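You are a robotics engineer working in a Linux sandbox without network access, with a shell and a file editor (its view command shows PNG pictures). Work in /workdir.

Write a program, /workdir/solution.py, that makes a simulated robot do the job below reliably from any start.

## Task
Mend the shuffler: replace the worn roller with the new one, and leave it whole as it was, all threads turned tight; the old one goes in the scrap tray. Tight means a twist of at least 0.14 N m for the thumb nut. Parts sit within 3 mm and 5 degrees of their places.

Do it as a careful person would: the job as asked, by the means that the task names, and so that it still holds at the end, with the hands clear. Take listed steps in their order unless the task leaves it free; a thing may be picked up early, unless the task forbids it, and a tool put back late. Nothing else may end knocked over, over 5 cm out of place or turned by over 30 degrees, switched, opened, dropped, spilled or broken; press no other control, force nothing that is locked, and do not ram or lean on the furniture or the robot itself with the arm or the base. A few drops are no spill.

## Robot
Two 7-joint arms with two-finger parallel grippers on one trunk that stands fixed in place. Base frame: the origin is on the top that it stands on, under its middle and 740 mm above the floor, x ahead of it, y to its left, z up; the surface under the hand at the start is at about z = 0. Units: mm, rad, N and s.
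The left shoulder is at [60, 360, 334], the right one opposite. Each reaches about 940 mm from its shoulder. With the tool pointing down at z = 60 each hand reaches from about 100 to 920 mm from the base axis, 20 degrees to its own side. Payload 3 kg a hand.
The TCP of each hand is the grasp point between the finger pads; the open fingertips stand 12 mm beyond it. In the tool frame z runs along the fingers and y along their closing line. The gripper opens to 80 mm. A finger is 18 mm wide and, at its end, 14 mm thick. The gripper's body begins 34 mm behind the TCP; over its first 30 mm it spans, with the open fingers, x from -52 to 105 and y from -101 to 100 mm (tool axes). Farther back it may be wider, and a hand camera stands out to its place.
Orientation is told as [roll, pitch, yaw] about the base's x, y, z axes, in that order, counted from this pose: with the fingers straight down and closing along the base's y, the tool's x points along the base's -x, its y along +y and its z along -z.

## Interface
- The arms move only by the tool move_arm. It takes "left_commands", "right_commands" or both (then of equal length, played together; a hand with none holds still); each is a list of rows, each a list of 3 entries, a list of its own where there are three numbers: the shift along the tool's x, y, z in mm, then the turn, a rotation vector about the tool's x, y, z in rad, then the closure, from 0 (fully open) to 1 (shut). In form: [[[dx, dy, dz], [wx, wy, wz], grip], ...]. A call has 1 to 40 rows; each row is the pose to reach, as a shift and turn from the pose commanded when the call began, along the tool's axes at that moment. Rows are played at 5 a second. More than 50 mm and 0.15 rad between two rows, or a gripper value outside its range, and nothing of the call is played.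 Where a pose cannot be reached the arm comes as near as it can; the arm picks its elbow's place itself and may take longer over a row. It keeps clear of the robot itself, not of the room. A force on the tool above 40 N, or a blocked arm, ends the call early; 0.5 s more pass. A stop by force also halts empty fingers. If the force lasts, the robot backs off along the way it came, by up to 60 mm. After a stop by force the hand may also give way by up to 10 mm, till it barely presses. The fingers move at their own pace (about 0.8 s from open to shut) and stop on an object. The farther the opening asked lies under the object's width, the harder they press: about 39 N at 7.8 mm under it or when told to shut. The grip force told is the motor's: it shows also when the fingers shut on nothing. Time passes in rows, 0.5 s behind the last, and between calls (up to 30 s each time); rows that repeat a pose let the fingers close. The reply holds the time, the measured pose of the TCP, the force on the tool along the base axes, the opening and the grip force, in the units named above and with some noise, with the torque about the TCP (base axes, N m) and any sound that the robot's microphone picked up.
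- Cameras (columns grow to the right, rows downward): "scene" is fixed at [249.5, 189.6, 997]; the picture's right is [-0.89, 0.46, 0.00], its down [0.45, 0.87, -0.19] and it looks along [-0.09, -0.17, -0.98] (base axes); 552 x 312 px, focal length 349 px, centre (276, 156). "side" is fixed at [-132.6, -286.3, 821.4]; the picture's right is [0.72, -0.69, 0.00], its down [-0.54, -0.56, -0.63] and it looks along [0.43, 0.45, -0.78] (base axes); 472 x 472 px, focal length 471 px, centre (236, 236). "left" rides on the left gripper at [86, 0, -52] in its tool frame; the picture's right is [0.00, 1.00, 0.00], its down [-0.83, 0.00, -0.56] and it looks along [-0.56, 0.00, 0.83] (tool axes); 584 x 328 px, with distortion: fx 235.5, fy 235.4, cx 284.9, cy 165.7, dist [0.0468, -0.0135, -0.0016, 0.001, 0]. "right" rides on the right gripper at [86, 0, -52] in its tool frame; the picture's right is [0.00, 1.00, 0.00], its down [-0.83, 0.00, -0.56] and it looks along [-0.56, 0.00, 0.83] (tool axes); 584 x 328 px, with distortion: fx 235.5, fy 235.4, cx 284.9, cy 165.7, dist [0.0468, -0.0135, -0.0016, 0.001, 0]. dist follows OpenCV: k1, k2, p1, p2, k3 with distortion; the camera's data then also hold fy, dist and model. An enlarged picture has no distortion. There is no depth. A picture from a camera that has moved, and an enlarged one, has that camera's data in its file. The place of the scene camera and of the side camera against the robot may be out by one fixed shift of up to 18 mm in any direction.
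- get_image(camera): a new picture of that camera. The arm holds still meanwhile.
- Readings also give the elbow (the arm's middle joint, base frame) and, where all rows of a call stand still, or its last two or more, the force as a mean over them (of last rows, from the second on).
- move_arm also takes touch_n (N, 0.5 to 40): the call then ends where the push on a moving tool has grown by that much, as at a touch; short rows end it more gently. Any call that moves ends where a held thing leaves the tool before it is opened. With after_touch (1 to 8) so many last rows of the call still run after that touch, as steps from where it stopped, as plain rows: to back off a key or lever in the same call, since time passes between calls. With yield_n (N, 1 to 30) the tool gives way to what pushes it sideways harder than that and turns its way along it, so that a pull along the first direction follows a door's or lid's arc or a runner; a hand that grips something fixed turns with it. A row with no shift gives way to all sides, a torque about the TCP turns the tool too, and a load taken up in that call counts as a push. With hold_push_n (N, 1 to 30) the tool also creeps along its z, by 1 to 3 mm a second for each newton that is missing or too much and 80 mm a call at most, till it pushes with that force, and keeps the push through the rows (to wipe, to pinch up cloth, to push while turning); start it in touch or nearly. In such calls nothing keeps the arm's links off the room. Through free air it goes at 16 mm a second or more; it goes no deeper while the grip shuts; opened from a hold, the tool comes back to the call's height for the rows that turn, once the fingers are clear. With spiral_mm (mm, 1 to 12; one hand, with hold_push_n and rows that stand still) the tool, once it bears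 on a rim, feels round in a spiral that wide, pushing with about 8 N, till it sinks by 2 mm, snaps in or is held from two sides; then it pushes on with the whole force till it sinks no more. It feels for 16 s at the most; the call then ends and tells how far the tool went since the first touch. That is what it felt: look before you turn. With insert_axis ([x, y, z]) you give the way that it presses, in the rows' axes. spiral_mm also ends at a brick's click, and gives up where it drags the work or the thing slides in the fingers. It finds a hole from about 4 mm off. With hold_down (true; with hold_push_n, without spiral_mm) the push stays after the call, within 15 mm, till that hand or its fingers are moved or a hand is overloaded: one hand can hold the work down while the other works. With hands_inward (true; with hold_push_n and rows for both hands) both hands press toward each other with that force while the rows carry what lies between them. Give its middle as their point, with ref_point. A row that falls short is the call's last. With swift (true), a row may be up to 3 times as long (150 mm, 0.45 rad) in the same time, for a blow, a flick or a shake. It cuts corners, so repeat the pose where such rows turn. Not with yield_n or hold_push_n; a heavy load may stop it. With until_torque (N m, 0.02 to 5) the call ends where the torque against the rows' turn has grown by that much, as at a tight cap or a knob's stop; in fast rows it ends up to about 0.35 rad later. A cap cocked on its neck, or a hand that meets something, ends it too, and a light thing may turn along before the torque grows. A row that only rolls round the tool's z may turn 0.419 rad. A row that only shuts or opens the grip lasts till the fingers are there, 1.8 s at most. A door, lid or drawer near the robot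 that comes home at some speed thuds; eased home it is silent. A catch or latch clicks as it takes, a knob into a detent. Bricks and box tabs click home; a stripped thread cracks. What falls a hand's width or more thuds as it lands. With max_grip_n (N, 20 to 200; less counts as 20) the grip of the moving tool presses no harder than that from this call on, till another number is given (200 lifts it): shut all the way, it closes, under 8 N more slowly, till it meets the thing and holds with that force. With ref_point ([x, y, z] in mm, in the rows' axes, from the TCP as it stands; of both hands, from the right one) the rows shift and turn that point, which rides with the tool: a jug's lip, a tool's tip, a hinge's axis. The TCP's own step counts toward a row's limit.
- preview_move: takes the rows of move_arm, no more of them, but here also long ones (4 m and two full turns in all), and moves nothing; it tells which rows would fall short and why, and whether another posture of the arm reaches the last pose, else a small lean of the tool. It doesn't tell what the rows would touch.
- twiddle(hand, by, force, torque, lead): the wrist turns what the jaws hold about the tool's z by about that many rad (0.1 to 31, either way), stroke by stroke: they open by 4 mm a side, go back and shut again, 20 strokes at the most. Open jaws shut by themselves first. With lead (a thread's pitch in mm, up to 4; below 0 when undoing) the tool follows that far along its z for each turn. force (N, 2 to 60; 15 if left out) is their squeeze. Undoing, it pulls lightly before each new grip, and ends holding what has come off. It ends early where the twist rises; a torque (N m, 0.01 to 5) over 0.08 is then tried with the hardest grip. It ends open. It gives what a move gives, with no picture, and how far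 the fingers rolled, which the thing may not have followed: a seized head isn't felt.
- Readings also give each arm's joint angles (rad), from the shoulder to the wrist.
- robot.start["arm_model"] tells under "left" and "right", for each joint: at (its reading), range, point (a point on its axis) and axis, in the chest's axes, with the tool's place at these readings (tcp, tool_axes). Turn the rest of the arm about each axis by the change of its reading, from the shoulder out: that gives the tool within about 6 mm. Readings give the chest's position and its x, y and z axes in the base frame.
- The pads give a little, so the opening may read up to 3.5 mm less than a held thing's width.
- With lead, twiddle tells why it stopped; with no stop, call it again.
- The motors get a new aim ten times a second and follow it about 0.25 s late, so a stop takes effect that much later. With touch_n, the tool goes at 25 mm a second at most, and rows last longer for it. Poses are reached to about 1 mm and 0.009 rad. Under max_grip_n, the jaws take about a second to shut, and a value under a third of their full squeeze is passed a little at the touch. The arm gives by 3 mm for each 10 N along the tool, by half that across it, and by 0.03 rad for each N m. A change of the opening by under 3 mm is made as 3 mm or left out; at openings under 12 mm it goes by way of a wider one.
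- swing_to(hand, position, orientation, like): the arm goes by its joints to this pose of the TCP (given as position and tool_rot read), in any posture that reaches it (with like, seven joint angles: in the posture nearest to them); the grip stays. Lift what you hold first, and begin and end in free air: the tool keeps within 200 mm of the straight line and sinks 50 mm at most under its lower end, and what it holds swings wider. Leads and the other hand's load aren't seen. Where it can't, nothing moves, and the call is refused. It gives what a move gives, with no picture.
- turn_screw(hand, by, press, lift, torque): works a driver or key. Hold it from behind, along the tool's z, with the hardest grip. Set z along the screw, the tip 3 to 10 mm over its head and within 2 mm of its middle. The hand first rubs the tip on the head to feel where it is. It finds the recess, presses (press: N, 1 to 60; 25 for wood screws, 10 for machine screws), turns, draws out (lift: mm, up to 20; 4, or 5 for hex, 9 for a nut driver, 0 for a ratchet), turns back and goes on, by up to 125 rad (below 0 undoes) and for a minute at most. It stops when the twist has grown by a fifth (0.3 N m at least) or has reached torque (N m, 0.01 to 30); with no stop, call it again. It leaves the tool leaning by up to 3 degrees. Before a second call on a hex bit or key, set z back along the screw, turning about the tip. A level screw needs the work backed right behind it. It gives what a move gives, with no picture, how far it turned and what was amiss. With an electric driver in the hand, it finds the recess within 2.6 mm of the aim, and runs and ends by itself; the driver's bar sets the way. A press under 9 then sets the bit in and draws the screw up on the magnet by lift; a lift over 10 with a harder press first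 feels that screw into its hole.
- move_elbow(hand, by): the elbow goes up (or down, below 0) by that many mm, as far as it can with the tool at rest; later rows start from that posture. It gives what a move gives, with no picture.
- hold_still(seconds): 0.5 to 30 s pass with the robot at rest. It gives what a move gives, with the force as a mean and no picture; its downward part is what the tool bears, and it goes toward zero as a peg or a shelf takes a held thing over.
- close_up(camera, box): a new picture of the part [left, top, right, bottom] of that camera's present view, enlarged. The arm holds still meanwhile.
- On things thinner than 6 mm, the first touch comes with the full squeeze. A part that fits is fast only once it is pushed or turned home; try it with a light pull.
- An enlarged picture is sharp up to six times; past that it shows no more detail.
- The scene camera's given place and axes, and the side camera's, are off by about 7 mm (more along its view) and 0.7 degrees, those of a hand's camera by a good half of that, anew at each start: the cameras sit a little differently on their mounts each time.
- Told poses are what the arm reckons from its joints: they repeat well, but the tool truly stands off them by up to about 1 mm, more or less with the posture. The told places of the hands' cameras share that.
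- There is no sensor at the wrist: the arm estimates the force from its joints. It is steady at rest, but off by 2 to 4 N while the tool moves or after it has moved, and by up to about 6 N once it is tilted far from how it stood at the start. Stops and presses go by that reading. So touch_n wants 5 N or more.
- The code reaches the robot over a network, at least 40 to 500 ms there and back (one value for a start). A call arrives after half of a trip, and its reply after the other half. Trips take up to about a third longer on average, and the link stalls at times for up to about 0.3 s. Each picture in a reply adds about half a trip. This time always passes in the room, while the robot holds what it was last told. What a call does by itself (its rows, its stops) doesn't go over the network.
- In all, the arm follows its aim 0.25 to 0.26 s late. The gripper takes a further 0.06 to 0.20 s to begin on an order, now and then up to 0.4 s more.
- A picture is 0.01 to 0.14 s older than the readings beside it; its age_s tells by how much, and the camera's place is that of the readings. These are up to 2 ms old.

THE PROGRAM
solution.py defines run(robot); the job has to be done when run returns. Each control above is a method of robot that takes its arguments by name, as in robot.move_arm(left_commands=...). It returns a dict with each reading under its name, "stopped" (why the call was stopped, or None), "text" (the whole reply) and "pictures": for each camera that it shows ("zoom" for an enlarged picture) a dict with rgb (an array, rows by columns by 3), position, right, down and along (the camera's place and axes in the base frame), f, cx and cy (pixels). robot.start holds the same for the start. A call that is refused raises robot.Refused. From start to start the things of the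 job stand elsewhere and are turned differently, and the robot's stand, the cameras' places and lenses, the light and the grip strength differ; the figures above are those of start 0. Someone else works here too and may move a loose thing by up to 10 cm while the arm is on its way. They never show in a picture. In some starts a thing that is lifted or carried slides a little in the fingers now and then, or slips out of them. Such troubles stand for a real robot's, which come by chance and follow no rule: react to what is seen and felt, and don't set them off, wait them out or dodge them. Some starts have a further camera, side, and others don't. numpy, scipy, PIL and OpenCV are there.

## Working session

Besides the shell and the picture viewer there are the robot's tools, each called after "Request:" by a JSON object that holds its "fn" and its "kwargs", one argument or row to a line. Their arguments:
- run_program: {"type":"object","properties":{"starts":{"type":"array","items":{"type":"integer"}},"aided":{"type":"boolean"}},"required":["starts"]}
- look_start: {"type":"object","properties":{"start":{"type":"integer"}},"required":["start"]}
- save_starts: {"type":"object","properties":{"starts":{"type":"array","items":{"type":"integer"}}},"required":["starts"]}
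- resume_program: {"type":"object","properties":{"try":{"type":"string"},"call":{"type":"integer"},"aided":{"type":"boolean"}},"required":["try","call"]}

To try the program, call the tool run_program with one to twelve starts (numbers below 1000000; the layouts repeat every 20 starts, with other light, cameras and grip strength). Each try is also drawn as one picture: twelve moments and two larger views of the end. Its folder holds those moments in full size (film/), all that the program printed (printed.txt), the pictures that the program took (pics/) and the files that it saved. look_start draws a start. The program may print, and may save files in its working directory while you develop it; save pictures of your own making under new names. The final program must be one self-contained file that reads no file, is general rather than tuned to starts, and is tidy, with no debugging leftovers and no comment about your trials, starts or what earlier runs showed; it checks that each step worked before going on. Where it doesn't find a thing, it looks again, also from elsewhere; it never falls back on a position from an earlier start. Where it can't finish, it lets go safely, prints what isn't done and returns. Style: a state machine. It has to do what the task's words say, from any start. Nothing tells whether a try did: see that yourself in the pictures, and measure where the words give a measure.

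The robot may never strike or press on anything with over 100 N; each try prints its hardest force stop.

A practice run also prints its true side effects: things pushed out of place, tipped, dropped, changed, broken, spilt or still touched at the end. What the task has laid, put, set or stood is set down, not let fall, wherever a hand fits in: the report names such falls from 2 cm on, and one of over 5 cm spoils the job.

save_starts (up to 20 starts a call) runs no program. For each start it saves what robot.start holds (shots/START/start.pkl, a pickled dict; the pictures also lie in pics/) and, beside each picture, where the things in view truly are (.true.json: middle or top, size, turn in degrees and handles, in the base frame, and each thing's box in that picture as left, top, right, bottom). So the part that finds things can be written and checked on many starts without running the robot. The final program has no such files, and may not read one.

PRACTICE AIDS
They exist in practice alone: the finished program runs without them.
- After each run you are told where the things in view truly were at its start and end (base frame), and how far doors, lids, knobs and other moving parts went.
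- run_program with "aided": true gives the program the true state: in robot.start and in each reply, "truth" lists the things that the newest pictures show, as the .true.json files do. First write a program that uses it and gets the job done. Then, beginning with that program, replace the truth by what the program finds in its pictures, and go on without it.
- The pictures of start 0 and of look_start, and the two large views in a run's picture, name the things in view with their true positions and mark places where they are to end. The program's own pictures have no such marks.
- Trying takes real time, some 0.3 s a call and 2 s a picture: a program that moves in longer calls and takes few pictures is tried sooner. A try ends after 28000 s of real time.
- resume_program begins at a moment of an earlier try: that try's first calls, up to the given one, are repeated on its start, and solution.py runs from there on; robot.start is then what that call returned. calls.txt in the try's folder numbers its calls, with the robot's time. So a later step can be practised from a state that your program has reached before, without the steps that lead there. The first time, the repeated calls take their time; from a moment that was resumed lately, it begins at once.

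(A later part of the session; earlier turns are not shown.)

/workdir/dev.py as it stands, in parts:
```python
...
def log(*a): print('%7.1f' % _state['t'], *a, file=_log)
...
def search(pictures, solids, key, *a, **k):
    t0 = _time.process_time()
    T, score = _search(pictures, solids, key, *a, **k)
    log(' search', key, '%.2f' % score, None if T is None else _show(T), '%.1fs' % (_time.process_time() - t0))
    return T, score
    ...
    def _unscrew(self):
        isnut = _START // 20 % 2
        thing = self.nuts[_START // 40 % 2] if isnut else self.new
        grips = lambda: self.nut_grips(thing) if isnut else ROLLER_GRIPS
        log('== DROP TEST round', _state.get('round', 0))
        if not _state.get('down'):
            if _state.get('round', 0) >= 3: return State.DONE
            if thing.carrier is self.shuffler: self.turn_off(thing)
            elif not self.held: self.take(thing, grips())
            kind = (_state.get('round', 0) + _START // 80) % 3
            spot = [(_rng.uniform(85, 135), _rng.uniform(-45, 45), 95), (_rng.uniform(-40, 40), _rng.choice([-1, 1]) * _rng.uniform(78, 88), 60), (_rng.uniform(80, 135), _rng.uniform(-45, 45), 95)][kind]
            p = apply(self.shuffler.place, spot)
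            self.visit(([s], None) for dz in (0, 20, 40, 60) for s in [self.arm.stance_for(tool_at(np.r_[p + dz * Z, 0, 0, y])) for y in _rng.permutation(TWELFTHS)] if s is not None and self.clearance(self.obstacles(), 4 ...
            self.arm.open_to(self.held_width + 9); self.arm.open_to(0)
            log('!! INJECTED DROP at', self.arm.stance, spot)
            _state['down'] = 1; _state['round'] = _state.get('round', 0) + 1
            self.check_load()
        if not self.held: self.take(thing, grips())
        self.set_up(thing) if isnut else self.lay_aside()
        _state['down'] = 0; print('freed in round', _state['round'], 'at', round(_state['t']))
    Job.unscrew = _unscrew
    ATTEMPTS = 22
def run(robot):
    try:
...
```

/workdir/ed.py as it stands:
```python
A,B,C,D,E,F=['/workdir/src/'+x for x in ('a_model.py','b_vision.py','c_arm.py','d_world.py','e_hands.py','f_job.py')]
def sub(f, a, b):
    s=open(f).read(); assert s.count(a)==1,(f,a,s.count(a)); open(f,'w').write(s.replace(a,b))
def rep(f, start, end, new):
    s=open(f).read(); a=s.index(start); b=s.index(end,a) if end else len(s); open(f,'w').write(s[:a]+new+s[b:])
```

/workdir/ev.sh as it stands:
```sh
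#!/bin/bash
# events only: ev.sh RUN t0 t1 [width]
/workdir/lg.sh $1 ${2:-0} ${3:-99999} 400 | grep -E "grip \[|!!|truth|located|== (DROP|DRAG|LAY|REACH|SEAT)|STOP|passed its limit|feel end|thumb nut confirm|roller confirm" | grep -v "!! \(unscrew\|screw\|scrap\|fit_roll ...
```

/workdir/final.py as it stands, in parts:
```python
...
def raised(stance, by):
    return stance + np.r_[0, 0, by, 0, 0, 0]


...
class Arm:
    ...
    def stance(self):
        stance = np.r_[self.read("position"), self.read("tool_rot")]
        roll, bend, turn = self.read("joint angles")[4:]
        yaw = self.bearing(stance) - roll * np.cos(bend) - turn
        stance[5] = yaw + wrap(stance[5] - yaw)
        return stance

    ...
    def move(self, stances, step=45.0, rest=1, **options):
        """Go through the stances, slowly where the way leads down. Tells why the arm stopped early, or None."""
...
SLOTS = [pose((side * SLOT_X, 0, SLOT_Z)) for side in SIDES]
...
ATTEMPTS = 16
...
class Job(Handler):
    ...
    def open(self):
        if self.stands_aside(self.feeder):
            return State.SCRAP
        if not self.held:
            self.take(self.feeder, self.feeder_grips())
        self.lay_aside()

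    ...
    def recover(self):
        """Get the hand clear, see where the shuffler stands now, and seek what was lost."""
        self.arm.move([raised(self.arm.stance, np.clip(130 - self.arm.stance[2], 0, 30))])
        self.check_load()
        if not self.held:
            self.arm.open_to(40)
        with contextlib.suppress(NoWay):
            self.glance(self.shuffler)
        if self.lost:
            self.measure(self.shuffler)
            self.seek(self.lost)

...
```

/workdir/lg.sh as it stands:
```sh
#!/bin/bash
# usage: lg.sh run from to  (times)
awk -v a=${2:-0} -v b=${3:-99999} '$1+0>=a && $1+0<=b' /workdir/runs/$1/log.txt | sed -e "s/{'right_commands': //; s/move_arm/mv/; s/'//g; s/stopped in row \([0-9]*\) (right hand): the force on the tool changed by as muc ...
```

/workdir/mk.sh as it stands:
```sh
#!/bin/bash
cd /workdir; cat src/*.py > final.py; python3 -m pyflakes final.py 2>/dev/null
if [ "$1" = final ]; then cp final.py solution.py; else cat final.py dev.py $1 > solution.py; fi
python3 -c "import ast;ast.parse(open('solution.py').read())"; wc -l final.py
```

Request:
{"fn": "run_program", "kwargs": {
  "starts": [500003,500029,500094,500106,500162,500191],
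  "aided": true
}}

```text
start 500003: the program ran to its end; ended at 585 s after 449 calls; force stops 0; side effects: none; picture: runs/031_start500003/film.png
truly, at the start (base frame, mm): card shuffler middle [228.0, 97.0, 46.0], turned -141.0 degrees; card feeder middle [264.0, 126.0, 90.0], turned -141.0 degrees; feed roller middle [283.0, 142.0, 69.0], turned -141.0 degrees; new roller middle [216.0, 288.0, 19.0], turned -70.0 degrees; thumb nut middle [228.0, 172.0, 91.0], turned -141.0 degrees; thumb nut middle [301.0, 82.0, 91.0], turned -141.0 degrees; worn roller middle [244.0, 111.0, 69.0], turned -141.0 degrees; scrap tray top [255.0, -200.0, 4.0], turned -90.0 degrees; leaflet middle [598.0, 137.0, 133.0], turned -92.0 degrees; scrap tray middle [255.0, -200.0, 13.0], turned -90.0 degrees
truly, at the end (base frame, mm): card shuffler middle [228.0, 97.0, 46.0], turned -141.0 degrees; card feeder middle [264.0, 126.0, 90.0], turned -141.0 degrees; feed roller middle [283.0, 142.0, 69.0], turned -141.0 degrees; new roller middle [192.0, 247.0, 11.0], turned 101.0 degrees; thumb nut middle [228.0, 172.0, 91.0], turned -141.0 degrees; thumb nut middle [301.0, 82.0, 91.0], turned -141.0 degrees; worn roller middle [244.0, 111.0, 69.0], turned -141.0 degrees; scrap tray top [255.0, -200.0, 4.0], turned -90.0 degrees; scrap tray middle [255.0, -200.0, 13.0], turned -90.0 degrees
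ions (has 0, gufunc core with signature (n?,k),(k,m?)->(n?,m?) requires 1).
While seeing how things stand: matmul: Input operand 1 does not have enough dimensions (has 0, gufunc core with signature (n?,k),(k,m?)->(n?,m?) requires 1).
While seeing how things stand: matmul: Input operand 1 does not have enough dimensions (has 0, gufunc core with signature (n?,k),(k,m?)->(n?,m?) requires 1).
While seeing how things stand: matmul: Input operand 1 does not have enough dimensions (has 0, gufunc core with signature (n?,k),(k,m?)->(n?,m?) requires 1).
While seeing how things stand: matmul: Input operand 1 does not have enough dimensions (has 0, gufunc core with signature (n?,k),(k,m?)->(n?,m?) requires 1).
While seeing how things stand: matmul: Input operand 1 does not have enough dimensions (has 0, gufunc core with signature (n?,k),(k,m?)->(n?,m?) requires 1).
While seeing how things stand: matmul: Input operand 1 does not have enough dimensions (has 0, gufunc core with signature (n?,k),(k,m?)->(n?,m?) requires 1).
While seeing how things stand: matmul: Input operand 1 does not have enough dimensions (has 0, gufunc core with signature (n?,k),(k,m?)->(n?,m?) requires 1).
While seeing how things stand: matmul: Input operand 1 does not have enough dimensions (has 0, gufunc core with signature (n?,k),(k,m?)->(n?,m?) requires 1).
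While seeing how things stand: matmul: Input operand 1 does not have enough dimensions (has 0, gufunc core with signature (n?,k),(k,m?)->(n?,m?) requires 1).
While seeing how things stand: matmul: Input operand 1 does not have enough dimensions (has 0, gufunc core with signature (n?,k),(k,m?)->(n?,m?) requires 1).
While seeing how things stand: matmul: Input operand 1 does not have enough dimensions (has 0, gufunc core with signature (n?,k),(k,m?)->(n?,m?) requires 1).
While seeing how things stand: matmul: Input operand 1 does not have enough dimensions (has 0, gufunc core with signature (n?,k),(k,m?)->(n?,m?) requires 1).
While seeing how things stand: matmul: Input operand 1 does not have enough dimensions (has 0, gufunc core with signature (n?,k),(k,m?)->(n?,m?) requires 1).
While seeing how things stand: matmul: Input operand 1 does not have enough dimensions (has 0, gufunc core with signature (n?,k),(k,m?)->(n?,m?) requires 1).
Not done: taking off the thumb nuts; taking off the card feeder; putting the worn roller in the scrap tray; fitting the new roller; putting the card feeder back; screwing the thumb nuts tight; checking the work.

start 500029: the program ran to its end; ended at 670 s after 356 calls; force stops 0; side effects: none; picture: runs/031_start500029/film.png
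truly, at the start (base frame, mm): card shuffler middle [388.0, 4.0, 46.0], turned -121.0 degrees; card feeder middle [412.0, 44.0, 90.0], turned -121.0 degrees; feed roller middle [425.0, 65.0, 69.0], turned -121.0 degrees; new roller middle [312.0, 256.0, 19.0], turned -83.0 degrees; thumb nut middle [363.0, 75.0, 91.0], turned -121.0 degrees; thumb nut middle [462.0, 14.0, 91.0], turned -121.0 degrees; worn roller middle [399.0, 23.0, 69.0], turned -121.0 degrees; scrap tray top [305.0, -250.0, 4.0], turned -90.0 degrees; leaflet middle [638.0, 34.0, 133.0], turned -96.0 degrees
truly, at the end (base frame, mm): card shuffler middle [385.0, 4.0, 46.0], turned -120.0 degrees; card feeder middle [408.0, 44.0, 90.0], turned -120.0 degrees; feed roller middle [421.0, 66.0, 69.0], turned -120.0 degrees; new roller middle [312.0, 256.0, 19.0], turned -83.0 degrees; thumb nut middle [240.0, 39.0, 12.0], turned 176.0 degrees; thumb nut middle [459.0, 16.0, 91.0], turned -120.0 degrees; worn roller middle [396.0, 23.0, 69.0], turned -120.0 degrees; scrap tray top [305.0, -250.0, 4.0], turned -90.0 degrees; scrap tray middle [305.0, -250.0, 13.0], turned -90.0 degrees; leaflet middle [638.0, 34.0, 133.0], turned -96.0 degrees
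While taking off the thumb nuts: the thumb nut slipped out of the fingers.
While taking off the thumb nuts: the fingers met something at the thumb nut.
freed in round 1 at 360
While taking off the thumb nuts: the thumb nut slipped out of the fingers.
freed in round 2 at 472
While taking off the thumb nuts: the thumb nut slipped out of the fingers.
While taking off the thumb nuts: there is no clear way there.
While taking off the thumb nuts: there is no clear way there.
freed in round 3 at 663
The shuffler is mended.

start 500094: the program ran to its end; ended at 408 s after 329 calls; force stops 0; side effects: none; picture: runs/031_start500094/film.png
truly, at the start (base frame, mm): card shuffler middle [349.0, 133.0, 46.0], turned -109.0 degrees; card feeder middle [365.0, 176.0, 90.0], turned -109.0 degrees; feed roller middle [373.0, 200.0, 69.0], turned -109.0 degrees; new roller middle [375.0, 320.0, 19.0], turned -110.0 degrees; thumb nut middle [310.0, 196.0, 91.0], turned -109.0 degrees; thumb nut middle [420.0, 158.0, 91.0], turned -109.0 degrees; worn roller middle [356.0, 153.0, 69.0], turned -109.0 degrees; scrap tray top [305.0, -150.0, 4.0], turned -90.0 degrees; leaflet middle [602.0, 237.0, 133.0], turned -101.0 degrees; roller rest middle [375.0, 321.0, 11.0], turned -110.0 degrees
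truly, at the end (base frame, mm): card shuffler middle [349.0, 133.0, 46.0], turned -109.0 degrees; card feeder middle [365.0, 176.0, 90.0], turned -109.0 degrees; feed roller middle [373.0, 200.0, 69.0], turned -109.0 degrees; new roller middle [282.0, 73.0, 27.0], turned 90.0 degrees; thumb nut middle [310.0, 196.0, 91.0], turned -109.0 degrees; thumb nut middle [420.0, 158.0, 91.0], turned -109.0 degrees; worn roller middle [356.0, 153.0, 69.0], turned -109.0 degrees; scrap tray top [305.0, -150.0, 4.0], turned -90.0 degrees; scrap tray middle [305.0, -150.0, 13.0], turned -90.0 degrees
ions (has 0, gufunc core with signature (n?,k),(k,m?)->(n?,m?) requires 1).
While seeing how things stand: matmul: Input operand 1 does not have enough dimensions (has 0, gufunc core with signature (n?,k),(k,m?)->(n?,m?) requires 1).
While seeing how things stand: matmul: Input operand 1 does not have enough dimensions (has 0, gufunc core with signature (n?,k),(k,m?)->(n?,m?) requires 1).
While seeing how things stand: matmul: Input operand 1 does not have enough dimensions (has 0, gufunc core with signature (n?,k),(k,m?)->(n?,m?) requires 1).
While seeing how things stand: matmul: Input operand 1 does not have enough dimensions (has 0, gufunc core with signature (n?,k),(k,m?)->(n?,m?) requires 1).
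While seeing how things stand: matmul: Input operand 1 does not have enough dimensions (has 0, gufunc core with signature (n?,k),(k,m?)->(n?,m?) requires 1).
While seeing how things stand: matmul: Input operand 1 does not have enough dimensions (has 0, gufunc core with signature (n?,k),(k,m?)->(n?,m?) requires 1).
While seeing how things stand: matmul: Input operand 1 does not have enough dimensions (has 0, gufunc core with signature (n?,k),(k,m?)->(n?,m?) requires 1).
While seeing how things stand: matmul: Input operand 1 does not have enough dimensions (has 0, gufunc core with signature (n?,k),(k,m?)->(n?,m?) requires 1).
While seeing how things stand: matmul: Input operand 1 does not have enough dimensions (has 0, gufunc core with signature (n?,k),(k,m?)->(n?,m?) requires 1).
While seeing how things stand: matmul: Input operand 1 does not have enough dimensions (has 0, gufunc core with signature (n?,k),(k,m?)->(n?,m?) requires 1).
While seeing how things stand: matmul: Input operand 1 does not have enough dimensions (has 0, gufunc core with signature (n?,k),(k,m?)->(n?,m?) requires 1).
While seeing how things stand: matmul: Input operand 1 does not have enough dimensions (has 0, gufunc core with signature (n?,k),(k,m?)->(n?,m?) requires 1).
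While seeing how things stand: matmul: Input operand 1 does not have enough dimensions (has 0, gufunc core with signature (n?,k),(k,m?)->(n?,m?) requires 1).
While seeing how things stand: matmul: Input operand 1 does not have enough dimensions (has 0, gufunc core with signature (n?,k),(k,m?)->(n?,m?) requires 1).
Not done: taking off the thumb nuts; taking off the card feeder; putting the worn roller in the scrap tray; fitting the new roller; putting the card feeder back; screwing the thumb nuts tight; checking the work.

start 500106: the program ran to its end; ended at 1534 s after 804 calls; force stops 0; side effects: none; picture: runs/031_start500106/film.png
truly, at the start (base frame, mm): card shuffler middle [236.0, 104.0, 46.0], turned -94.0 degrees; card feeder middle [239.0, 150.0, 90.0], turned -94.0 degrees; feed roller middle [241.0, 175.0, 69.0], turned -94.0 degrees; new roller middle [253.0, 306.0, 19.0], turned -73.0 degrees; thumb nut middle [181.0, 155.0, 91.0], turned -94.0 degrees; thumb nut middle [297.0, 146.0, 91.0], turned -94.0 degrees; worn roller middle [237.0, 125.0, 69.0], turned -94.0 degrees; scrap tray top [205.0, -200.0, 4.0], turned -90.0 degrees; leaflet middle [479.0, 87.0, 133.0], turned -94.0 degrees; roller rest middle [253.0, 306.0, 11.0], turned -73.0 degrees
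truly, at the end (base frame, mm): card shuffler middle [234.0, 103.0, 46.0], turned -93.0 degrees; card feeder middle [237.0, 149.0, 90.0], turned -93.0 degrees; feed roller middle [238.0, 174.0, 69.0], turned -93.0 degrees; new roller middle [253.0, 306.0, 19.0], turned -73.0 degrees; thumb nut middle [324.0, 128.0, 12.0], turned -13.0 degrees; thumb nut middle [295.0, 146.0, 91.0], turned -93.0 degrees; worn roller middle [235.0, 124.0, 69.0], turned -93.0 degrees; scrap tray top [205.0, -200.0, 4.0], turned -90.0 degrees; leaflet middle [479.0, 87.0, 133.0], turned -94.0 degrees; scrap tray middle [205.0, -200.0, 13.0], turned -90.0 degrees
While taking off the thumb nuts: the thumb nut slipped out of the fingers.
freed in round 1 at 348
While taking off the thumb nuts: the thumb nut slipped out of the fingers.
While taking off the thumb nuts: the thumb nut slipped out of the fingers.
While taking off the thumb nuts: there is no clear way there.
While taking off the thumb nuts: there is no clear way there.
While taking off the thumb nuts: there is no clear way there.
While taking off the thumb nuts: there is no clear way there.
While taking off the thumb nuts: there is no clear way there.
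While taking off the thumb nuts: there is no clear way there.
While taking off the thumb nuts: there is no clear way there.
While taking off the thumb nuts: there is no clear way there.
While taking off the thumb nuts: a thumb nut does not stand upright yet.
While taking off the thumb nuts: the arm stopped on its way: the arm fell short.
freed in round 2 at 1200
While taking off the thumb nuts: the thumb nut slipped out of the fingers.
While taking off the thumb nuts: there is no clear way there.
While taking off the thumb nuts: there is no clear way there.
While taking off the thumb nuts: there is no clear way there.
While taking off the thumb nuts: there is no clear way there.
While taking off the thumb nuts: there is no clear way there.
While taking off the thumb nuts: there is no clear way there.
While taking off the thumb nuts: there is no clear way there.
While taking off the thumb nuts: there is no clear way there.
Not done: taking off the thumb nuts; taking off the card feeder; putting the worn roller in the scrap tray; fitting the new roller; putting the card feeder back; screwing the thumb nuts tight; checking the work.

start 500162: the program ran to its end; ended at 419 s after 325 calls; force stops 0; side effects: none; picture: runs/031_start500162/film.png
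truly, at the start (base frame, mm): card shuffler middle [389.0, 54.0, 46.0], turned -114.0 degrees; card feeder middle [408.0, 96.0, 90.0], turned -114.0 degrees; feed roller middle [418.0, 119.0, 69.0], turned -114.0 degrees; new roller middle [391.0, 243.0, 19.0], turned -103.0 degrees; thumb nut middle [355.0, 121.0, 91.0], turned -114.0 degrees; thumb nut middle [461.0, 73.0, 91.0], turned -114.0 degrees; worn roller middle [398.0, 73.0, 69.0], turned -114.0 degrees; scrap tray top [305.0, -200.0, 4.0], turned -90.0 degrees; leaflet middle [660.0, -31.0, 133.0], turned -90.0 degrees; roller rest middle [391.0, 244.0, 11.0], turned -103.0 degrees; scrap tray middle [305.0, -200.0, 13.0], turned -90.0 degrees
truly, at the end (base frame, mm): card shuffler middle [389.0, 54.0, 46.0], turned -114.0 degrees; card feeder middle [408.0, 96.0, 90.0], turned -114.0 degrees; feed roller middle [418.0, 119.0, 69.0], turned -114.0 degrees; new roller middle [362.0, 0.0, 27.0], turned 60.0 degrees; thumb nut middle [355.0, 121.0, 91.0], turned -114.0 degrees; thumb nut middle [461.0, 73.0, 91.0], turned -114.0 degrees; worn roller middle [398.0, 73.0, 69.0], turned -114.0 degrees; scrap tray top [305.0, -200.0, 4.0], turned -90.0 degrees; scrap tray middle [305.0, -200.0, 13.0], turned -90.0 degrees
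ions (has 0, gufunc core with signature (n?,k),(k,m?)->(n?,m?) requires 1).
While seeing how things stand: matmul: Input operand 1 does not have enough dimensions (has 0, gufunc core with signature (n?,k),(k,m?)->(n?,m?) requires 1).
While seeing how things stand: matmul: Input operand 1 does not have enough dimensions (has 0, gufunc core with signature (n?,k),(k,m?)->(n?,m?) requires 1).
While seeing how things stand: matmul: Input operand 1 does not have enough dimensions (has 0, gufunc core with signature (n?,k),(k,m?)->(n?,m?) requires 1).
While seeing how things stand: matmul: Input operand 1 does not have enough dimensions (has 0, gufunc core with signature (n?,k),(k,m?)->(n?,m?) requires 1).
While seeing how things stand: matmul: Input operand 1 does not have enough dimensions (has 0, gufunc core with signature (n?,k),(k,m?)->(n?,m?) requires 1).
While seeing how things stand: matmul: Input operand 1 does not have enough dimensions (has 0, gufunc core with signature (n?,k),(k,m?)->(n?,m?) requires 1).
While seeing how things stand: matmul: Input operand 1 does not have enough dimensions (has 0, gufunc core with signature (n?,k),(k,m?)->(n?,m?) requires 1).
While seeing how things stand: matmul: Input operand 1 does not have enough dimensions (has 0, gufunc core with signature (n?,k),(k,m?)->(n?,m?) requires 1).
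While seeing how things stand: matmul: Input operand 1 does not have enough dimensions (has 0, gufunc core with signature (n?,k),(k,m?)->(n?,m?) requires 1).
While seeing how things stand: matmul: Input operand 1 does not have enough dimensions (has 0, gufunc core with signature (n?,k),(k,m?)->(n?,m?) requires 1).
While seeing how things stand: matmul: Input operand 1 does not have enough dimensions (has 0, gufunc core with signature (n?,k),(k,m?)->(n?,m?) requires 1).
While seeing how things stand: matmul: Input operand 1 does not have enough dimensions (has 0, gufunc core with signature (n?,k),(k,m?)->(n?,m?) requires 1).
While seeing how things stand: matmul: Input operand 1 does not have enough dimensions (has 0, gufunc core with signature (n?,k),(k,m?)->(n?,m?) requires 1).
While seeing how things stand: matmul: Input operand 1 does not have enough dimensions (has 0, gufunc core with signature (n?,k),(k,m?)->(n?,m?) requires 1).
Not done: taking off the thumb nuts; taking off the card feeder; putting the worn roller in the scrap tray; fitting the new roller; putting the card feeder back; screwing the thumb nuts tight; checking the work.

start 500191: the program ran to its end; ended at 1115 s after 469 calls; force stops 1, the hardest at 74 N; side effects: none; picture: runs/031_start500191/film.png
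truly, at the start (base frame, mm): card shuffler middle [277.0, 42.0, 46.0], turned -26.0 degrees; card feeder middle [236.0, 62.0, 90.0], turned -26.0 degrees; feed roller middle [213.0, 73.0, 69.0], turned -26.0 degrees; new roller middle [273.0, 275.0, 19.0], turned -62.0 degrees; thumb nut middle [210.0, 11.0, 91.0], turned -26.0 degrees; thumb nut middle [260.0, 115.0, 91.0], turned -26.0 degrees; worn roller middle [258.0, 52.0, 69.0], turned -26.0 degrees; scrap tray top [305.0, -200.0, 4.0], turned -90.0 degrees; leaflet middle [607.0, 22.0, 133.0], turned -92.0 degrees; scrap tray middle [305.0, -200.0, 13.0], turned -90.0 degrees; roller rest middle [273.0, 276.0, 11.0], turned -62.0 degrees
truly, at the end (base frame, mm): card shuffler middle [275.0, 28.0, 46.0], turned -21.0 degrees; card feeder middle [232.0, 45.0, 90.0], turned -21.0 degrees; feed roller middle [208.0, 54.0, 69.0], turned -21.0 degrees; new roller middle [273.0, 275.0, 19.0], turned -62.0 degrees; thumb nut middle [207.0, -36.0, 10.0], turned 76.0 degrees; thumb nut middle [252.0, 99.0, 91.0], turned -21.0 degrees; worn roller middle [255.0, 36.0, 69.0], turned -21.0 degrees; scrap tray top [305.0, -200.0, 4.0], turned -90.0 degrees; scrap tray middle [305.0, -200.0, 13.0], turned -90.0 degrees; leaflet middle [607.0, 22.0, 133.0], turned -92.0 degrees
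While taking off the thumb nuts: the thumb nut slipped out of the fingers.
freed in round 1 at 370
While taking off the thumb nuts: the thumb nut slipped out of the fingers.
While taking off the thumb nuts: there is no clear way there.
While taking off the thumb nuts: there is no clear way there.
While taking off the thumb nuts: there is no clear way there.
While taking off the thumb nuts: there is no clear way there.
While taking off the thumb nuts: there is no clear way there.
While taking off the thumb nuts: there is no clear way there.
While taking off the thumb nuts: there is no clear way there.
While taking off the thumb nuts: there is no clear way there.
While taking off the thumb nuts: there is no clear way there.
While taking off the thumb nuts: there is no clear way there.
While taking off the thumb nuts: there is no clear way there.
While taking off the thumb nuts: there is no clear way there.
While taking off the thumb nuts: there is no clear way there.
While taking off the thumb nuts: there is no clear way there.
While taking off the thumb nuts: there is no clear way there.
While taking off the thumb nuts: there is no clear way there.
While taking off the thumb nuts: there is no clear way there.
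While taking off the thumb nuts: there is no clear way there.
While taking off the thumb nuts: there is no clear way there.
While taking off the thumb nuts: there is no clear way there.
Not done: taking off the thumb nuts; taking off the card feeder; putting the worn roller in the scrap tray; fitting the new roller; putting the card feeder back; screwing the thumb nuts tight; checking the work.
```

```bash
cd /workdir; ./ev.sh 031_start500191 370 1200 200 | grep -v "feel end\|confirm" | head -120
```

```text
 391.0 grip [ 0. 0. 23.8 -0. 0. -30. ] 38 [0. 0. 0.]
 403.5 !! INJECTED DROP at [220. -37.9 80.1 0. 0. 1.57] (18.552294349237215, np.float64(-81.80117213664016), 60)
 407.4 truth thumb nut [207, -36, 10] 76/74
 435.7 located thumb nut [218.3 -35.8 6. 73.4 -0. -88.1] None centre [206.9 -36.2 9.4] tilt 73
 435.7 == DROP TEST round 2
 435.7 == REACH_ROUND thumb nut
 452.9 !! reach_round NoWay(there is no clear way there)
 460.7 == DROP TEST round 2
 460.7 == REACH_ROUND thumb nut
 478.8 !! reach_round NoWay(there is no clear way there)
 478.8 == DRAG thumb nut
 485.4 !! drag NoWay(there is no clear way there)
 499.2 == DROP TEST round 2
 499.2 == REACH_ROUND thumb nut
 517.4 !! reach_round NoWay(there is no clear way there)
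 517.4 == DRAG thumb nut
 523.6 !! drag NoWay(there is no clear way there)
 536.9 == DROP TEST round 2
 536.9 == REACH_ROUND thumb nut
 553.6 !! reach_round NoWay(there is no clear way there)
 553.6 == DRAG thumb nut
 560.5 !! drag NoWay(there is no clear way there)
 573.8 == DROP TEST round 2
 573.8 == REACH_ROUND thumb nut
 592.4 !! reach_round NoWay(there is no clear way there)
 592.4 == DRAG thumb nut
 598.3 !! drag NoWay(there is no clear way there)
 610.9 == DROP TEST round 2
 610.9 == REACH_ROUND thumb nut
 624.1 !! reach_round NoWay(there is no clear way there)
 624.1 == DRAG thumb nut
 630.5 !! drag NoWay(there is no clear way there)
 643.5 == DROP TEST round 2
 643.5 == REACH_ROUND thumb nut
 656.1 !! reach_round NoWay(there is no clear way there)
 656.1 == DRAG thumb nut
 663.0 !! drag NoWay(there is no clear way there)
 675.8 == DROP TEST round 2
 675.8 == REACH_ROUND thumb nut
 688.3 !! reach_round NoWay(there is no clear way there)
 688.3 == DRAG thumb nut
 694.8 !! drag NoWay(there is no clear way there)
 708.3 == DROP TEST round 2
 708.3 == REACH_ROUND thumb nut
 720.0 !! reach_round NoWay(there is no clear way there)
 720.0 == DRAG thumb nut
 726.2 !! drag NoWay(there is no clear way there)
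 739.2 == DROP TEST round 2
 739.2 == REACH_ROUND thumb nut
 753.7 !! reach_round NoWay(there is no clear way there)
 753.7 == DRAG thumb nut
 760.4 !! drag NoWay(there is no clear way there)
 773.4 == DROP TEST round 2
 773.4 == REACH_ROUND thumb nut
 786.1 !! reach_round NoWay(there is no clear way there)
 786.1 == DRAG thumb nut
 792.0 !! drag NoWay(there is no clear way there)
 805.3 == DROP TEST round 2
 805.3 == REACH_ROUND thumb nut
 820.6 !! reach_round NoWay(there is no clear way there)
 820.6 == DRAG thumb nut
 827.3 !! drag NoWay(there is no clear way there)
 840.6 == DROP TEST round 2
 840.6 == REACH_ROUND thumb nut
 856.7 !! reach_round NoWay(there is no clear way there)
 856.7 == DRAG thumb nut
 863.5 !! drag NoWay(there is no clear way there)
 875.9 #369 mv 2} -> [199.1, -17.6, 101.6] [0.014, -0.211, 1.167] F [-0.3, -2.4, 3.6] w 10.0 0.6 q56 [-0.7, 0.0] >> stopped in row 1 (right hand): the force on the tool passed its limit at 74 N (the r
 878.6 == DROP TEST round 2
 878.6 == REACH_ROUND thumb nut
 893.8 !! reach_round NoWay(there is no clear way there)
 893.8 == DRAG thumb nut
 901.3 !! drag NoWay(there is no clear way there)
 914.8 == DROP TEST round 2
 914.8 == REACH_ROUND thumb nut
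 931.7 !! reach_round NoWay(there is no clear way there)
 931.7 == DRAG thumb nut
 937.8 !! drag NoWay(there is no clear way there)
 951.7 == DROP TEST round 2
 951.7 == REACH_ROUND thumb nut
 963.3 !! reach_round NoWay(there is no clear way there)
 963.3 == DRAG thumb nut
 969.5 !! drag NoWay(there is no clear way there)
 982.6 == DROP TEST round 2
 982.6 == REACH_ROUND thumb nut
 997.6 !! reach_round NoWay(there is no clear way there)
 997.6 == DRAG thumb nut
 1004.0 !! drag NoWay(there is no clear way there)
 1017.3 == DROP TEST round 2
 1017.3 == REACH_ROUND thumb nut
 1030.3 !! reach_round NoWay(there is no clear way there)
 1030.3 == DRAG thumb nut
 1037.1 !! drag NoWay(there is no clear way there)
 1050.2 == DROP TEST round 2
 1050.2 == REACH_ROUND thumb nut
 1062.3 !! reach_round NoWay(there is no clear way there)
 1062.3 == DRAG thumb nut
 1068.6 !! drag NoWay(there is no clear way there)
 1081.3 == DROP TEST round 2
 1081.3 == REACH_ROUND thumb nut
 1094.0 !! reach_round NoWay(there is no clear way there)
 1094.0 == DRAG thumb nut
 1100.4 !! drag NoWay(there is no clear way there)
```

```bash
cd /workdir; ./ev.sh 031_start500106 350 1600 170 | grep -E "INJ|located|DRAG|limit|!! drag|grip" | head -120
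```

```text
 365.5 grip [ 0. 0. 23.8 0. -0. 90. ] 38 [0. 0. 0.]
 417.4 located thumb nut [322.1 -92. 9.9 90.8 0. 86.7] None centre [334. -92.6 9.7] tilt 90
 442.6 grip [ -0. 4. 18. 180. -89.2 90. ] 38 [ 0. -0. 0.]
 454.7 !! INJECTED DROP at [222.4 53.6 94. 0. 0. 1.57] (96.3053946243423, -9.282888832295313, 95)
 482.0 located thumb nut [221.2 35.8 26.4 -88.8 -0. -1.8] None centre [221.6 47.7 26.6] tilt 88
 517.5 == DRAG thumb nut
 573.4 located thumb nut [236.2 14.2 26.9 -91.1 0. -0.1] None centre [236.2 26.1 26.7] tilt 91
 590.4 == DRAG thumb nut
 644.5 located thumb nut [211.1 27.4 25.9 -90.8 0. 2. ] None centre [210.7 39.3 25.7] tilt 90
 664.3 == DRAG thumb nut
 718.2 located thumb nut [198.9 36. 26.5 -90.9 0. 1.7] None centre [198.5 47.9 26.3] tilt 90
 735.9 == DRAG thumb nut
 792.5 located thumb nut [192.3 45.9 26.1 -86.7 -0. -0.8] None centre [192.5 57.7 26.8] tilt 86
 810.1 == DRAG thumb nut
 864.0 located thumb nut [200.3 31.6 27.9 -92.6 -0. -4.1] None centre [201.2 43.4 27.4] tilt 92
 875.5 == DRAG thumb nut
 930.8 located thumb nut [191.1 28.6 21.8 -73.9 -0. -0.3] None centre [191.2 40. 25.1] tilt 73
 951.3 == DRAG thumb nut
 1011.0 located thumb nut [182.2 32.2 26.5 -90.6 0. 1.5] None centre [181.9 44.1 26.4] tilt 90
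 1042.8 grip [ -0.9 -11.8 19.1 -180. -87.5 -113.6] 42 [0.12 0.28 0. ]
 1081.3 located thumb nut [ 461.8 -295.7 9.8 -90.5 0. 30.3] None centre [ 455.7 -285.4 9.7] tilt 90
 1135.2 grip [ -0. -5.9 18.8 -0. 68.7 -90. ] 38 [0. 0. 0.]
 1223.5 grip [ 0. 0. 23.8 0. -0. 30. ] 38 [0. 0. 0.]
 1238.2 !! INJECTED DROP at [324.4 126.6 81.1 0. 0. 2.09] (15.781475287217177, np.float64(87.52125622338033), 60)
 1264.7 located thumb nut [323.3 126.7 0. 0. 0. 173.6] 0.0 centre [323.3 126.7 11.9] tilt 0
 1310.5 == DRAG thumb nut
 1320.9 !! drag NoWay(there is no clear way there)
 1344.8 == DRAG thumb nut
 1353.8 !! drag NoWay(there is no clear way there)
 1378.0 == DRAG thumb nut
 1387.4 !! drag NoWay(there is no clear way there)
 1412.3 == DRAG thumb nut
 1421.8 !! drag NoWay(there is no clear way there)
 1446.4 == DRAG thumb nut
 1455.7 !! drag NoWay(there is no clear way there)
 1477.6 == DRAG thumb nut
 1486.8 !! drag NoWay(there is no clear way there)
 1510.2 == DRAG thumb nut
 1519.2 !! drag NoWay(there is no clear way there)
```

```bash
cd /workdir; python3 t40.py | grep NAT; ./lg.sh 031_start500191 855 880 330
```

```text
016_start1 NAT UNSCR thumb nut from [3, 60, 141] to [2, 59, 96] tilt 2
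016_start100000 NAT UNSCR thumb nut from [230, -34, 70] to [203, -12, 10] tilt 91
016_start100000 NAT UNSCR thumb nut from [225, -38, 64] to [332, -12, 9] tilt 74
019_start23 NAT SCREW thumb nut from [-10, 153, 45] to [23, 127, 12] tilt 178
019_start27 NAT UNSCR thumb nut from [255, -14, 69] to [236, 30, 12] tilt 179
019_start35 NAT SCREW thumb nut from [153, 34, 110] to [203, 5, 9] tilt 74
020_start200037 NAT  thumb nut from [463, 68, 151] to [452, 178, 10] tilt 89
020_start38 NAT UNSCR thumb nut from [74, 28, 129] to [-2, 30, 91] tilt 0
020_start38 NAT UNSCR thumb nut from [-1, 58, 125] to [262, 242, 12] tilt 0
021_start23 NAT SCREW thumb nut from [1, 157, 45] to [2, 156, 12] tilt 0
021_start38 NAT UNSCR thumb nut from [-1, -58, 158] to [0, -58, 97] tilt 1
021_start38 NAT SCRAP worn roller from [25, 0, 96] to [25, 0, 66] tilt 0
024_start100008 NAT UNSCR thumb nut from [-31, 152, 77] to [-27, 151, 9] tilt 74
024_start100008 NAT UNSCR thumb nut from [-25, 155, 94] to [21, 98, 10] tilt 75
024_start100013 NAT UNSCR thumb nut from [109, 141, 61] to [78, 239, 9] tilt 74
027_start400014 NAT UNSCR thumb nut from [207, 194, 180] to [146, 189, 11] tilt 179
027_start400014 NAT UNSCR thumb nut from [212, 111, 157] to [157, 143, 10] tilt 89
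027_start400014 NAT UNSCR thumb nut from [254, 135, 58] to [275, 217, 11] tilt 179
027_start400017 NAT CLOSE card feeder from [312, 42, 97] to [417, 49, 15] tilt 0
027_start400017 NAT SCREW thumb nut from [105, -113, 44] to [61, -127, 11] tilt 178
027_start400017 NAT SCREW thumb nut from [494, 92, 88] to [556, 96, 9] tilt 91
027_start400019 NAT UNSCR thumb nut from [177, 174, 40] to [173, 159, 10] tilt 89
 855.2 fit113 thumb nut confirm pics 1 share 0.83 [218.3 -36.1 6.3 73.2 -0.1 -88.5] d [ 0.26 0.27 0.1 -0.2 -0.47 -0. ] 0.0s
 856.7 #367 mv 2} -> [209.9, -19.0, 108.8] [0.0, -0.249, 1.164] F [-1.1, 0.9, 1.8] w 37.0 0.1 q56 [-0.3, -0.1] 
 856.7 !! reach_round NoWay(there is no clear way there)
 856.7 == DRAG thumb nut
 863.5 #368 mv 2} -> [209.8, -19.0, 108.8] [0.0, -0.249, 1.164] F [-1.3, 0.7, 1.6] w 10.0 0.1 q56 [-0.3, -0.1] 
 863.5 !! drag NoWay(there is no clear way there)
 863.5 == RECOVER
 875.9 #369 mv 2} -> [199.1, -17.6, 101.6] [0.014, -0.211, 1.167] F [-0.3, -2.4, 3.6] w 10.0 0.6 q56 [-0.7, 0.0] >> stopped in row 1 (right hand): the force on the tool passed its limit at 74 N (the readings are from after the stop); the commanded pose is now the measured one 
 877.4 #370 mv 2} -> [199.1, -17.6, 101.5] [0.014, -0.211, 1.167] F [-0.2, -0.9, 0.9] w 40.1 0.0 q56 [-0.7, 0.0] 
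 878.6 fit114 shuffler confirm pics 1 share 0.60 [230.8 44.4 -0.6 -0. -0.1 -21. ] d [ 0.58 -0.74 -0.62 -0.04 -0.08 -0.17] 0.1s
 878.6 fit115 shuffler confirm pics 1 share 0.61 [230.8 44.3 -0.6 -0. -0.1 -21. ] d [ 0.62 -0.81 -0.62 -0.05 -0.08 -0.2 ] 0.2s
 878.6 fit116 shuffler confirm pics 1 share 0.61 [230.8 44.3 -0.6 -0. -0.1 -21. ] d [ 0.61 -0.81 -0.61 -0.05 -0.09 -0.19] 0.2s
 878.6 == DROP TEST round 2
 878.6 == REACH_ROUND thumb nutTraceback (most recent call last):
  File "/workdir/t40.py", line 13, in <module>
    if 'INJECTED' in l: inj=t; pos=np.array(re.search(r'\[(.*?)\]',l).group(1).split(','),float)
                                   ~~~~~~~~^^^^^^^^^^^^^^^^^^^^^^^^^^^^^^^^^^^^^^^^^^^^^^^^^^^^^
ValueError: could not convert string to float: '227.6  207.9  100.8    0.    -0.     4.19'
```

```bash
cd /workdir; ./lg.sh 031_start500191 815 900 260 | grep -v "fit[0-9]"; cat runs/031_start500191/calls.txt | sed -n 365,372p | cut -c1-400
```

```text
 817.9 #349 mv 22} -> [215.0, -48.6, 109.8] [-0.002, -0.252, -0.803] F [1.4, 1.7, -0.7] w 40.0 0.0 q56 [-0.0, 0.5] 
 820.6 #352 mv 2} -> [215.0, -48.5, 109.8] [-0.002, -0.252, -0.803] F [1.6, 1.7, -0.8] w 37.0 0.1 q56 [-0.0, 0.5] 
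 820.6 !! reach_round NoWay(there is no clear way there)
 820.6 == DRAG thumb nut
 827.3 #353 mv 2} -> [215.0, -48.5, 109.8] [-0.002, -0.252, -0.803] F [1.4, 1.9, -0.8] w 10.0 0.1 q56 [-0.0, 0.5] 
 827.3 !! drag NoWay(there is no clear way there)
 827.3 == RECOVER
 837.9 #354 mv 2} -> [215.4, -48.9, 129.7] [-0.004, -0.252, -0.803] F [1.0, 0.3, -0.4] w 10.0 0.1 q56 [0.1, 0.5] 
 839.4 #355 mv 2} -> [215.4, -48.9, 129.7] [-0.004, -0.252, -0.803] F [0.9, 0.2, -0.4] w 40.0 0.1 q56 [0.1, 0.5] 
 840.6 == DROP TEST round 2
 840.6 == REACH_ROUND thumb nut
 842.9 #358 move_elbow {hand: right, by: 300} -> [215.3, -48.9, 129.6] [-0.004, -0.252, -0.803] F [1.9, 0.2, -0.4] w 40.0 0.1 q56 [0.0, 0.5] 
 846.1 #360 mv 11} -> [225.7, -60.4, 78.6] [0.003, 0.347, -0.796] F [0.6, 0.6, 0.5] w 40.0 0.1 q56 [1.1, 0.3] 
 854.0 #364 mv 26} -> [209.9, -19.0, 108.9] [0.0, -0.251, 1.166] F [-1.0, 0.8, 1.8] w 40.0 0.1 q56 [-0.3, -0.1] 
 856.7 #367 mv 2} -> [209.9, -19.0, 108.8] [0.0, -0.249, 1.164] F [-1.1, 0.9, 1.8] w 37.0 0.1 q56 [-0.3, -0.1] 
 856.7 !! reach_round NoWay(there is no clear way there)
 856.7 == DRAG thumb nut
 863.5 #368 mv 2} -> [209.8, -19.0, 108.8] [0.0, -0.249, 1.164] F [-1.3, 0.7, 1.6] w 10.0 0.1 q56 [-0.3, -0.1] 
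 863.5 !! drag NoWay(there is no clear way there)
 863.5 == RECOVER
 875.9 #369 mv 2} -> [199.1, -17.6, 101.6] [0.014, -0.211, 1.167] F [-0.3, -2.4, 3.6] w 10.0 0.6 q56 [-0.7, 0.0] >> stopped in row 1 (right hand): the force on the tool passed its limit at 74 N (the readings are from after the stop); the commanded pose is now 
 877.4 #370 mv 2} -> [199.1, -17.6, 101.5] [0.014, -0.211, 1.167] F [-0.2, -0.9, 0.9] w 40.1 0.0 q56 [-0.7, 0.0] 
 878.6 == DROP TEST round 2
 878.6 == REACH_ROUND thumb nut
 883.5 #374 mv 6} -> [211.0, -13.9, 158.4] [0.003, 0.003, 1.168] F [-0.2, 0.6, 0.9] w 40.1 0.2 q56 [0.2, 0.5] 
 891.1 #378 mv 25} -> [226.8, -60.1, 78.2] [0.004, 0.347, -0.792] F [-0.5, -0.9, 1.3] w 40.1 0.1 q56 [1.1, 0.3] 
 893.8 #381 mv 2} -> [226.8, -60.2, 78.2] [0.004, 0.347, -0.792] F [-0.5, -0.9, 1.4] w 37.1 0.1 q56 [1.1, 0.3] 
 893.8 !! reach_round NoWay(there is no clear way there)
 893.8 == DRAG thumb nut
365 855.2 s hold_still
366 855.4 s close_up
367 856.7 s move_arm
368 863.5 s move_arm
369 875.9 s move_arm
370 877.4 s move_arm
371 878.6 s hold_still
372 878.9 s close_up
```

```bash
cd /workdir; python3 - <<'E'
import re,glob,collections
for f in sorted(glob.glob('runs/0[23]*/log.txt')):
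    lo=[];slow=[];tp=0;stops=[]
    for l in open(f):
        m=re.search(r'^\s*(\S+)\s+#(\d+) (\w+) (.*?) -> .*q56 \[(\S+), (\S+)\]',l)
        if m:
            q5,q6=float(m.group(5)),float(m.group(6))
            if q6<0.15: lo.append(q6)
            if 'passed its limit' in l: stops.append((m.group(1),q5,q6,re.search(r'limit at (\d+)',l).group(1)))
    if lo or stops: print(f.split('/')[1],len(lo),min(lo,default=None),stops)
E
```

```text
023_start300001 9 -0.5 []
023_start300004 10 -0.6 []
023_start300007 14 0.0 []
023_start300009 5 0.1 []
023_start300012 13 0.1 []
023_start300016 3 0.0 []
023_start300018 8 0.1 []
023_start38 9 0.1 []
024_start100002 4 0.1 [('808.9', -0.4, 0.3, '40'), ('897.9', -0.6, 0.3, '40'), ('943.7', -0.4, 0.3, '40'), ('1134.8', -0.3, 0.3, '40')]
024_start100005 3 -0.0 []
024_start100010 6 -0.3 []
024_start100011 1 0.1 []
024_start100013 13 -0.1 []
024_start300007 17 0.0 []
027_start400006 13 -0.2 []
027_start400009 27 -0.6 []
027_start400011 7 0.1 []
027_start400014 12 -0.1 []
027_start400017 39 -0.4 []
027_start400019 9 0.1 []
031_start500029 23 -0.1 []
031_start500106 20 -0.6 []
031_start500191 13 -0.1 [('875.9', -0.7, 0.0, '74')]
```

```bash
cd /workdir; python3 - <<'E'
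from ed import *
sub('dev.py',"        isnut = _START // 20 % 2\n","        isnut = _START // 20 % 2; self.new.seat = SLOTS[1]\n")
sub('dev.py',"log('!! INJECTED DROP at', self.arm.stance, spot)","log('!! INJECTED DROP at', self.arm.stance[:3].round(1).tolist(), np.round(spot))")
sub('dev.py',"    ATTEMPTS = 22\n","")
sub(F,"        self.arm.move([raised(self.arm.stance, np.clip(130 - self.arm.stance[2], 0, 30))])\n","        self.arm.move([raised(self.arm.stance, np.clip(130 - self.arm.stance[2], 0, 30))], step=5.0, touch_n=15)\n")
E
./mk.sh
```

```text
1858 final.py
```

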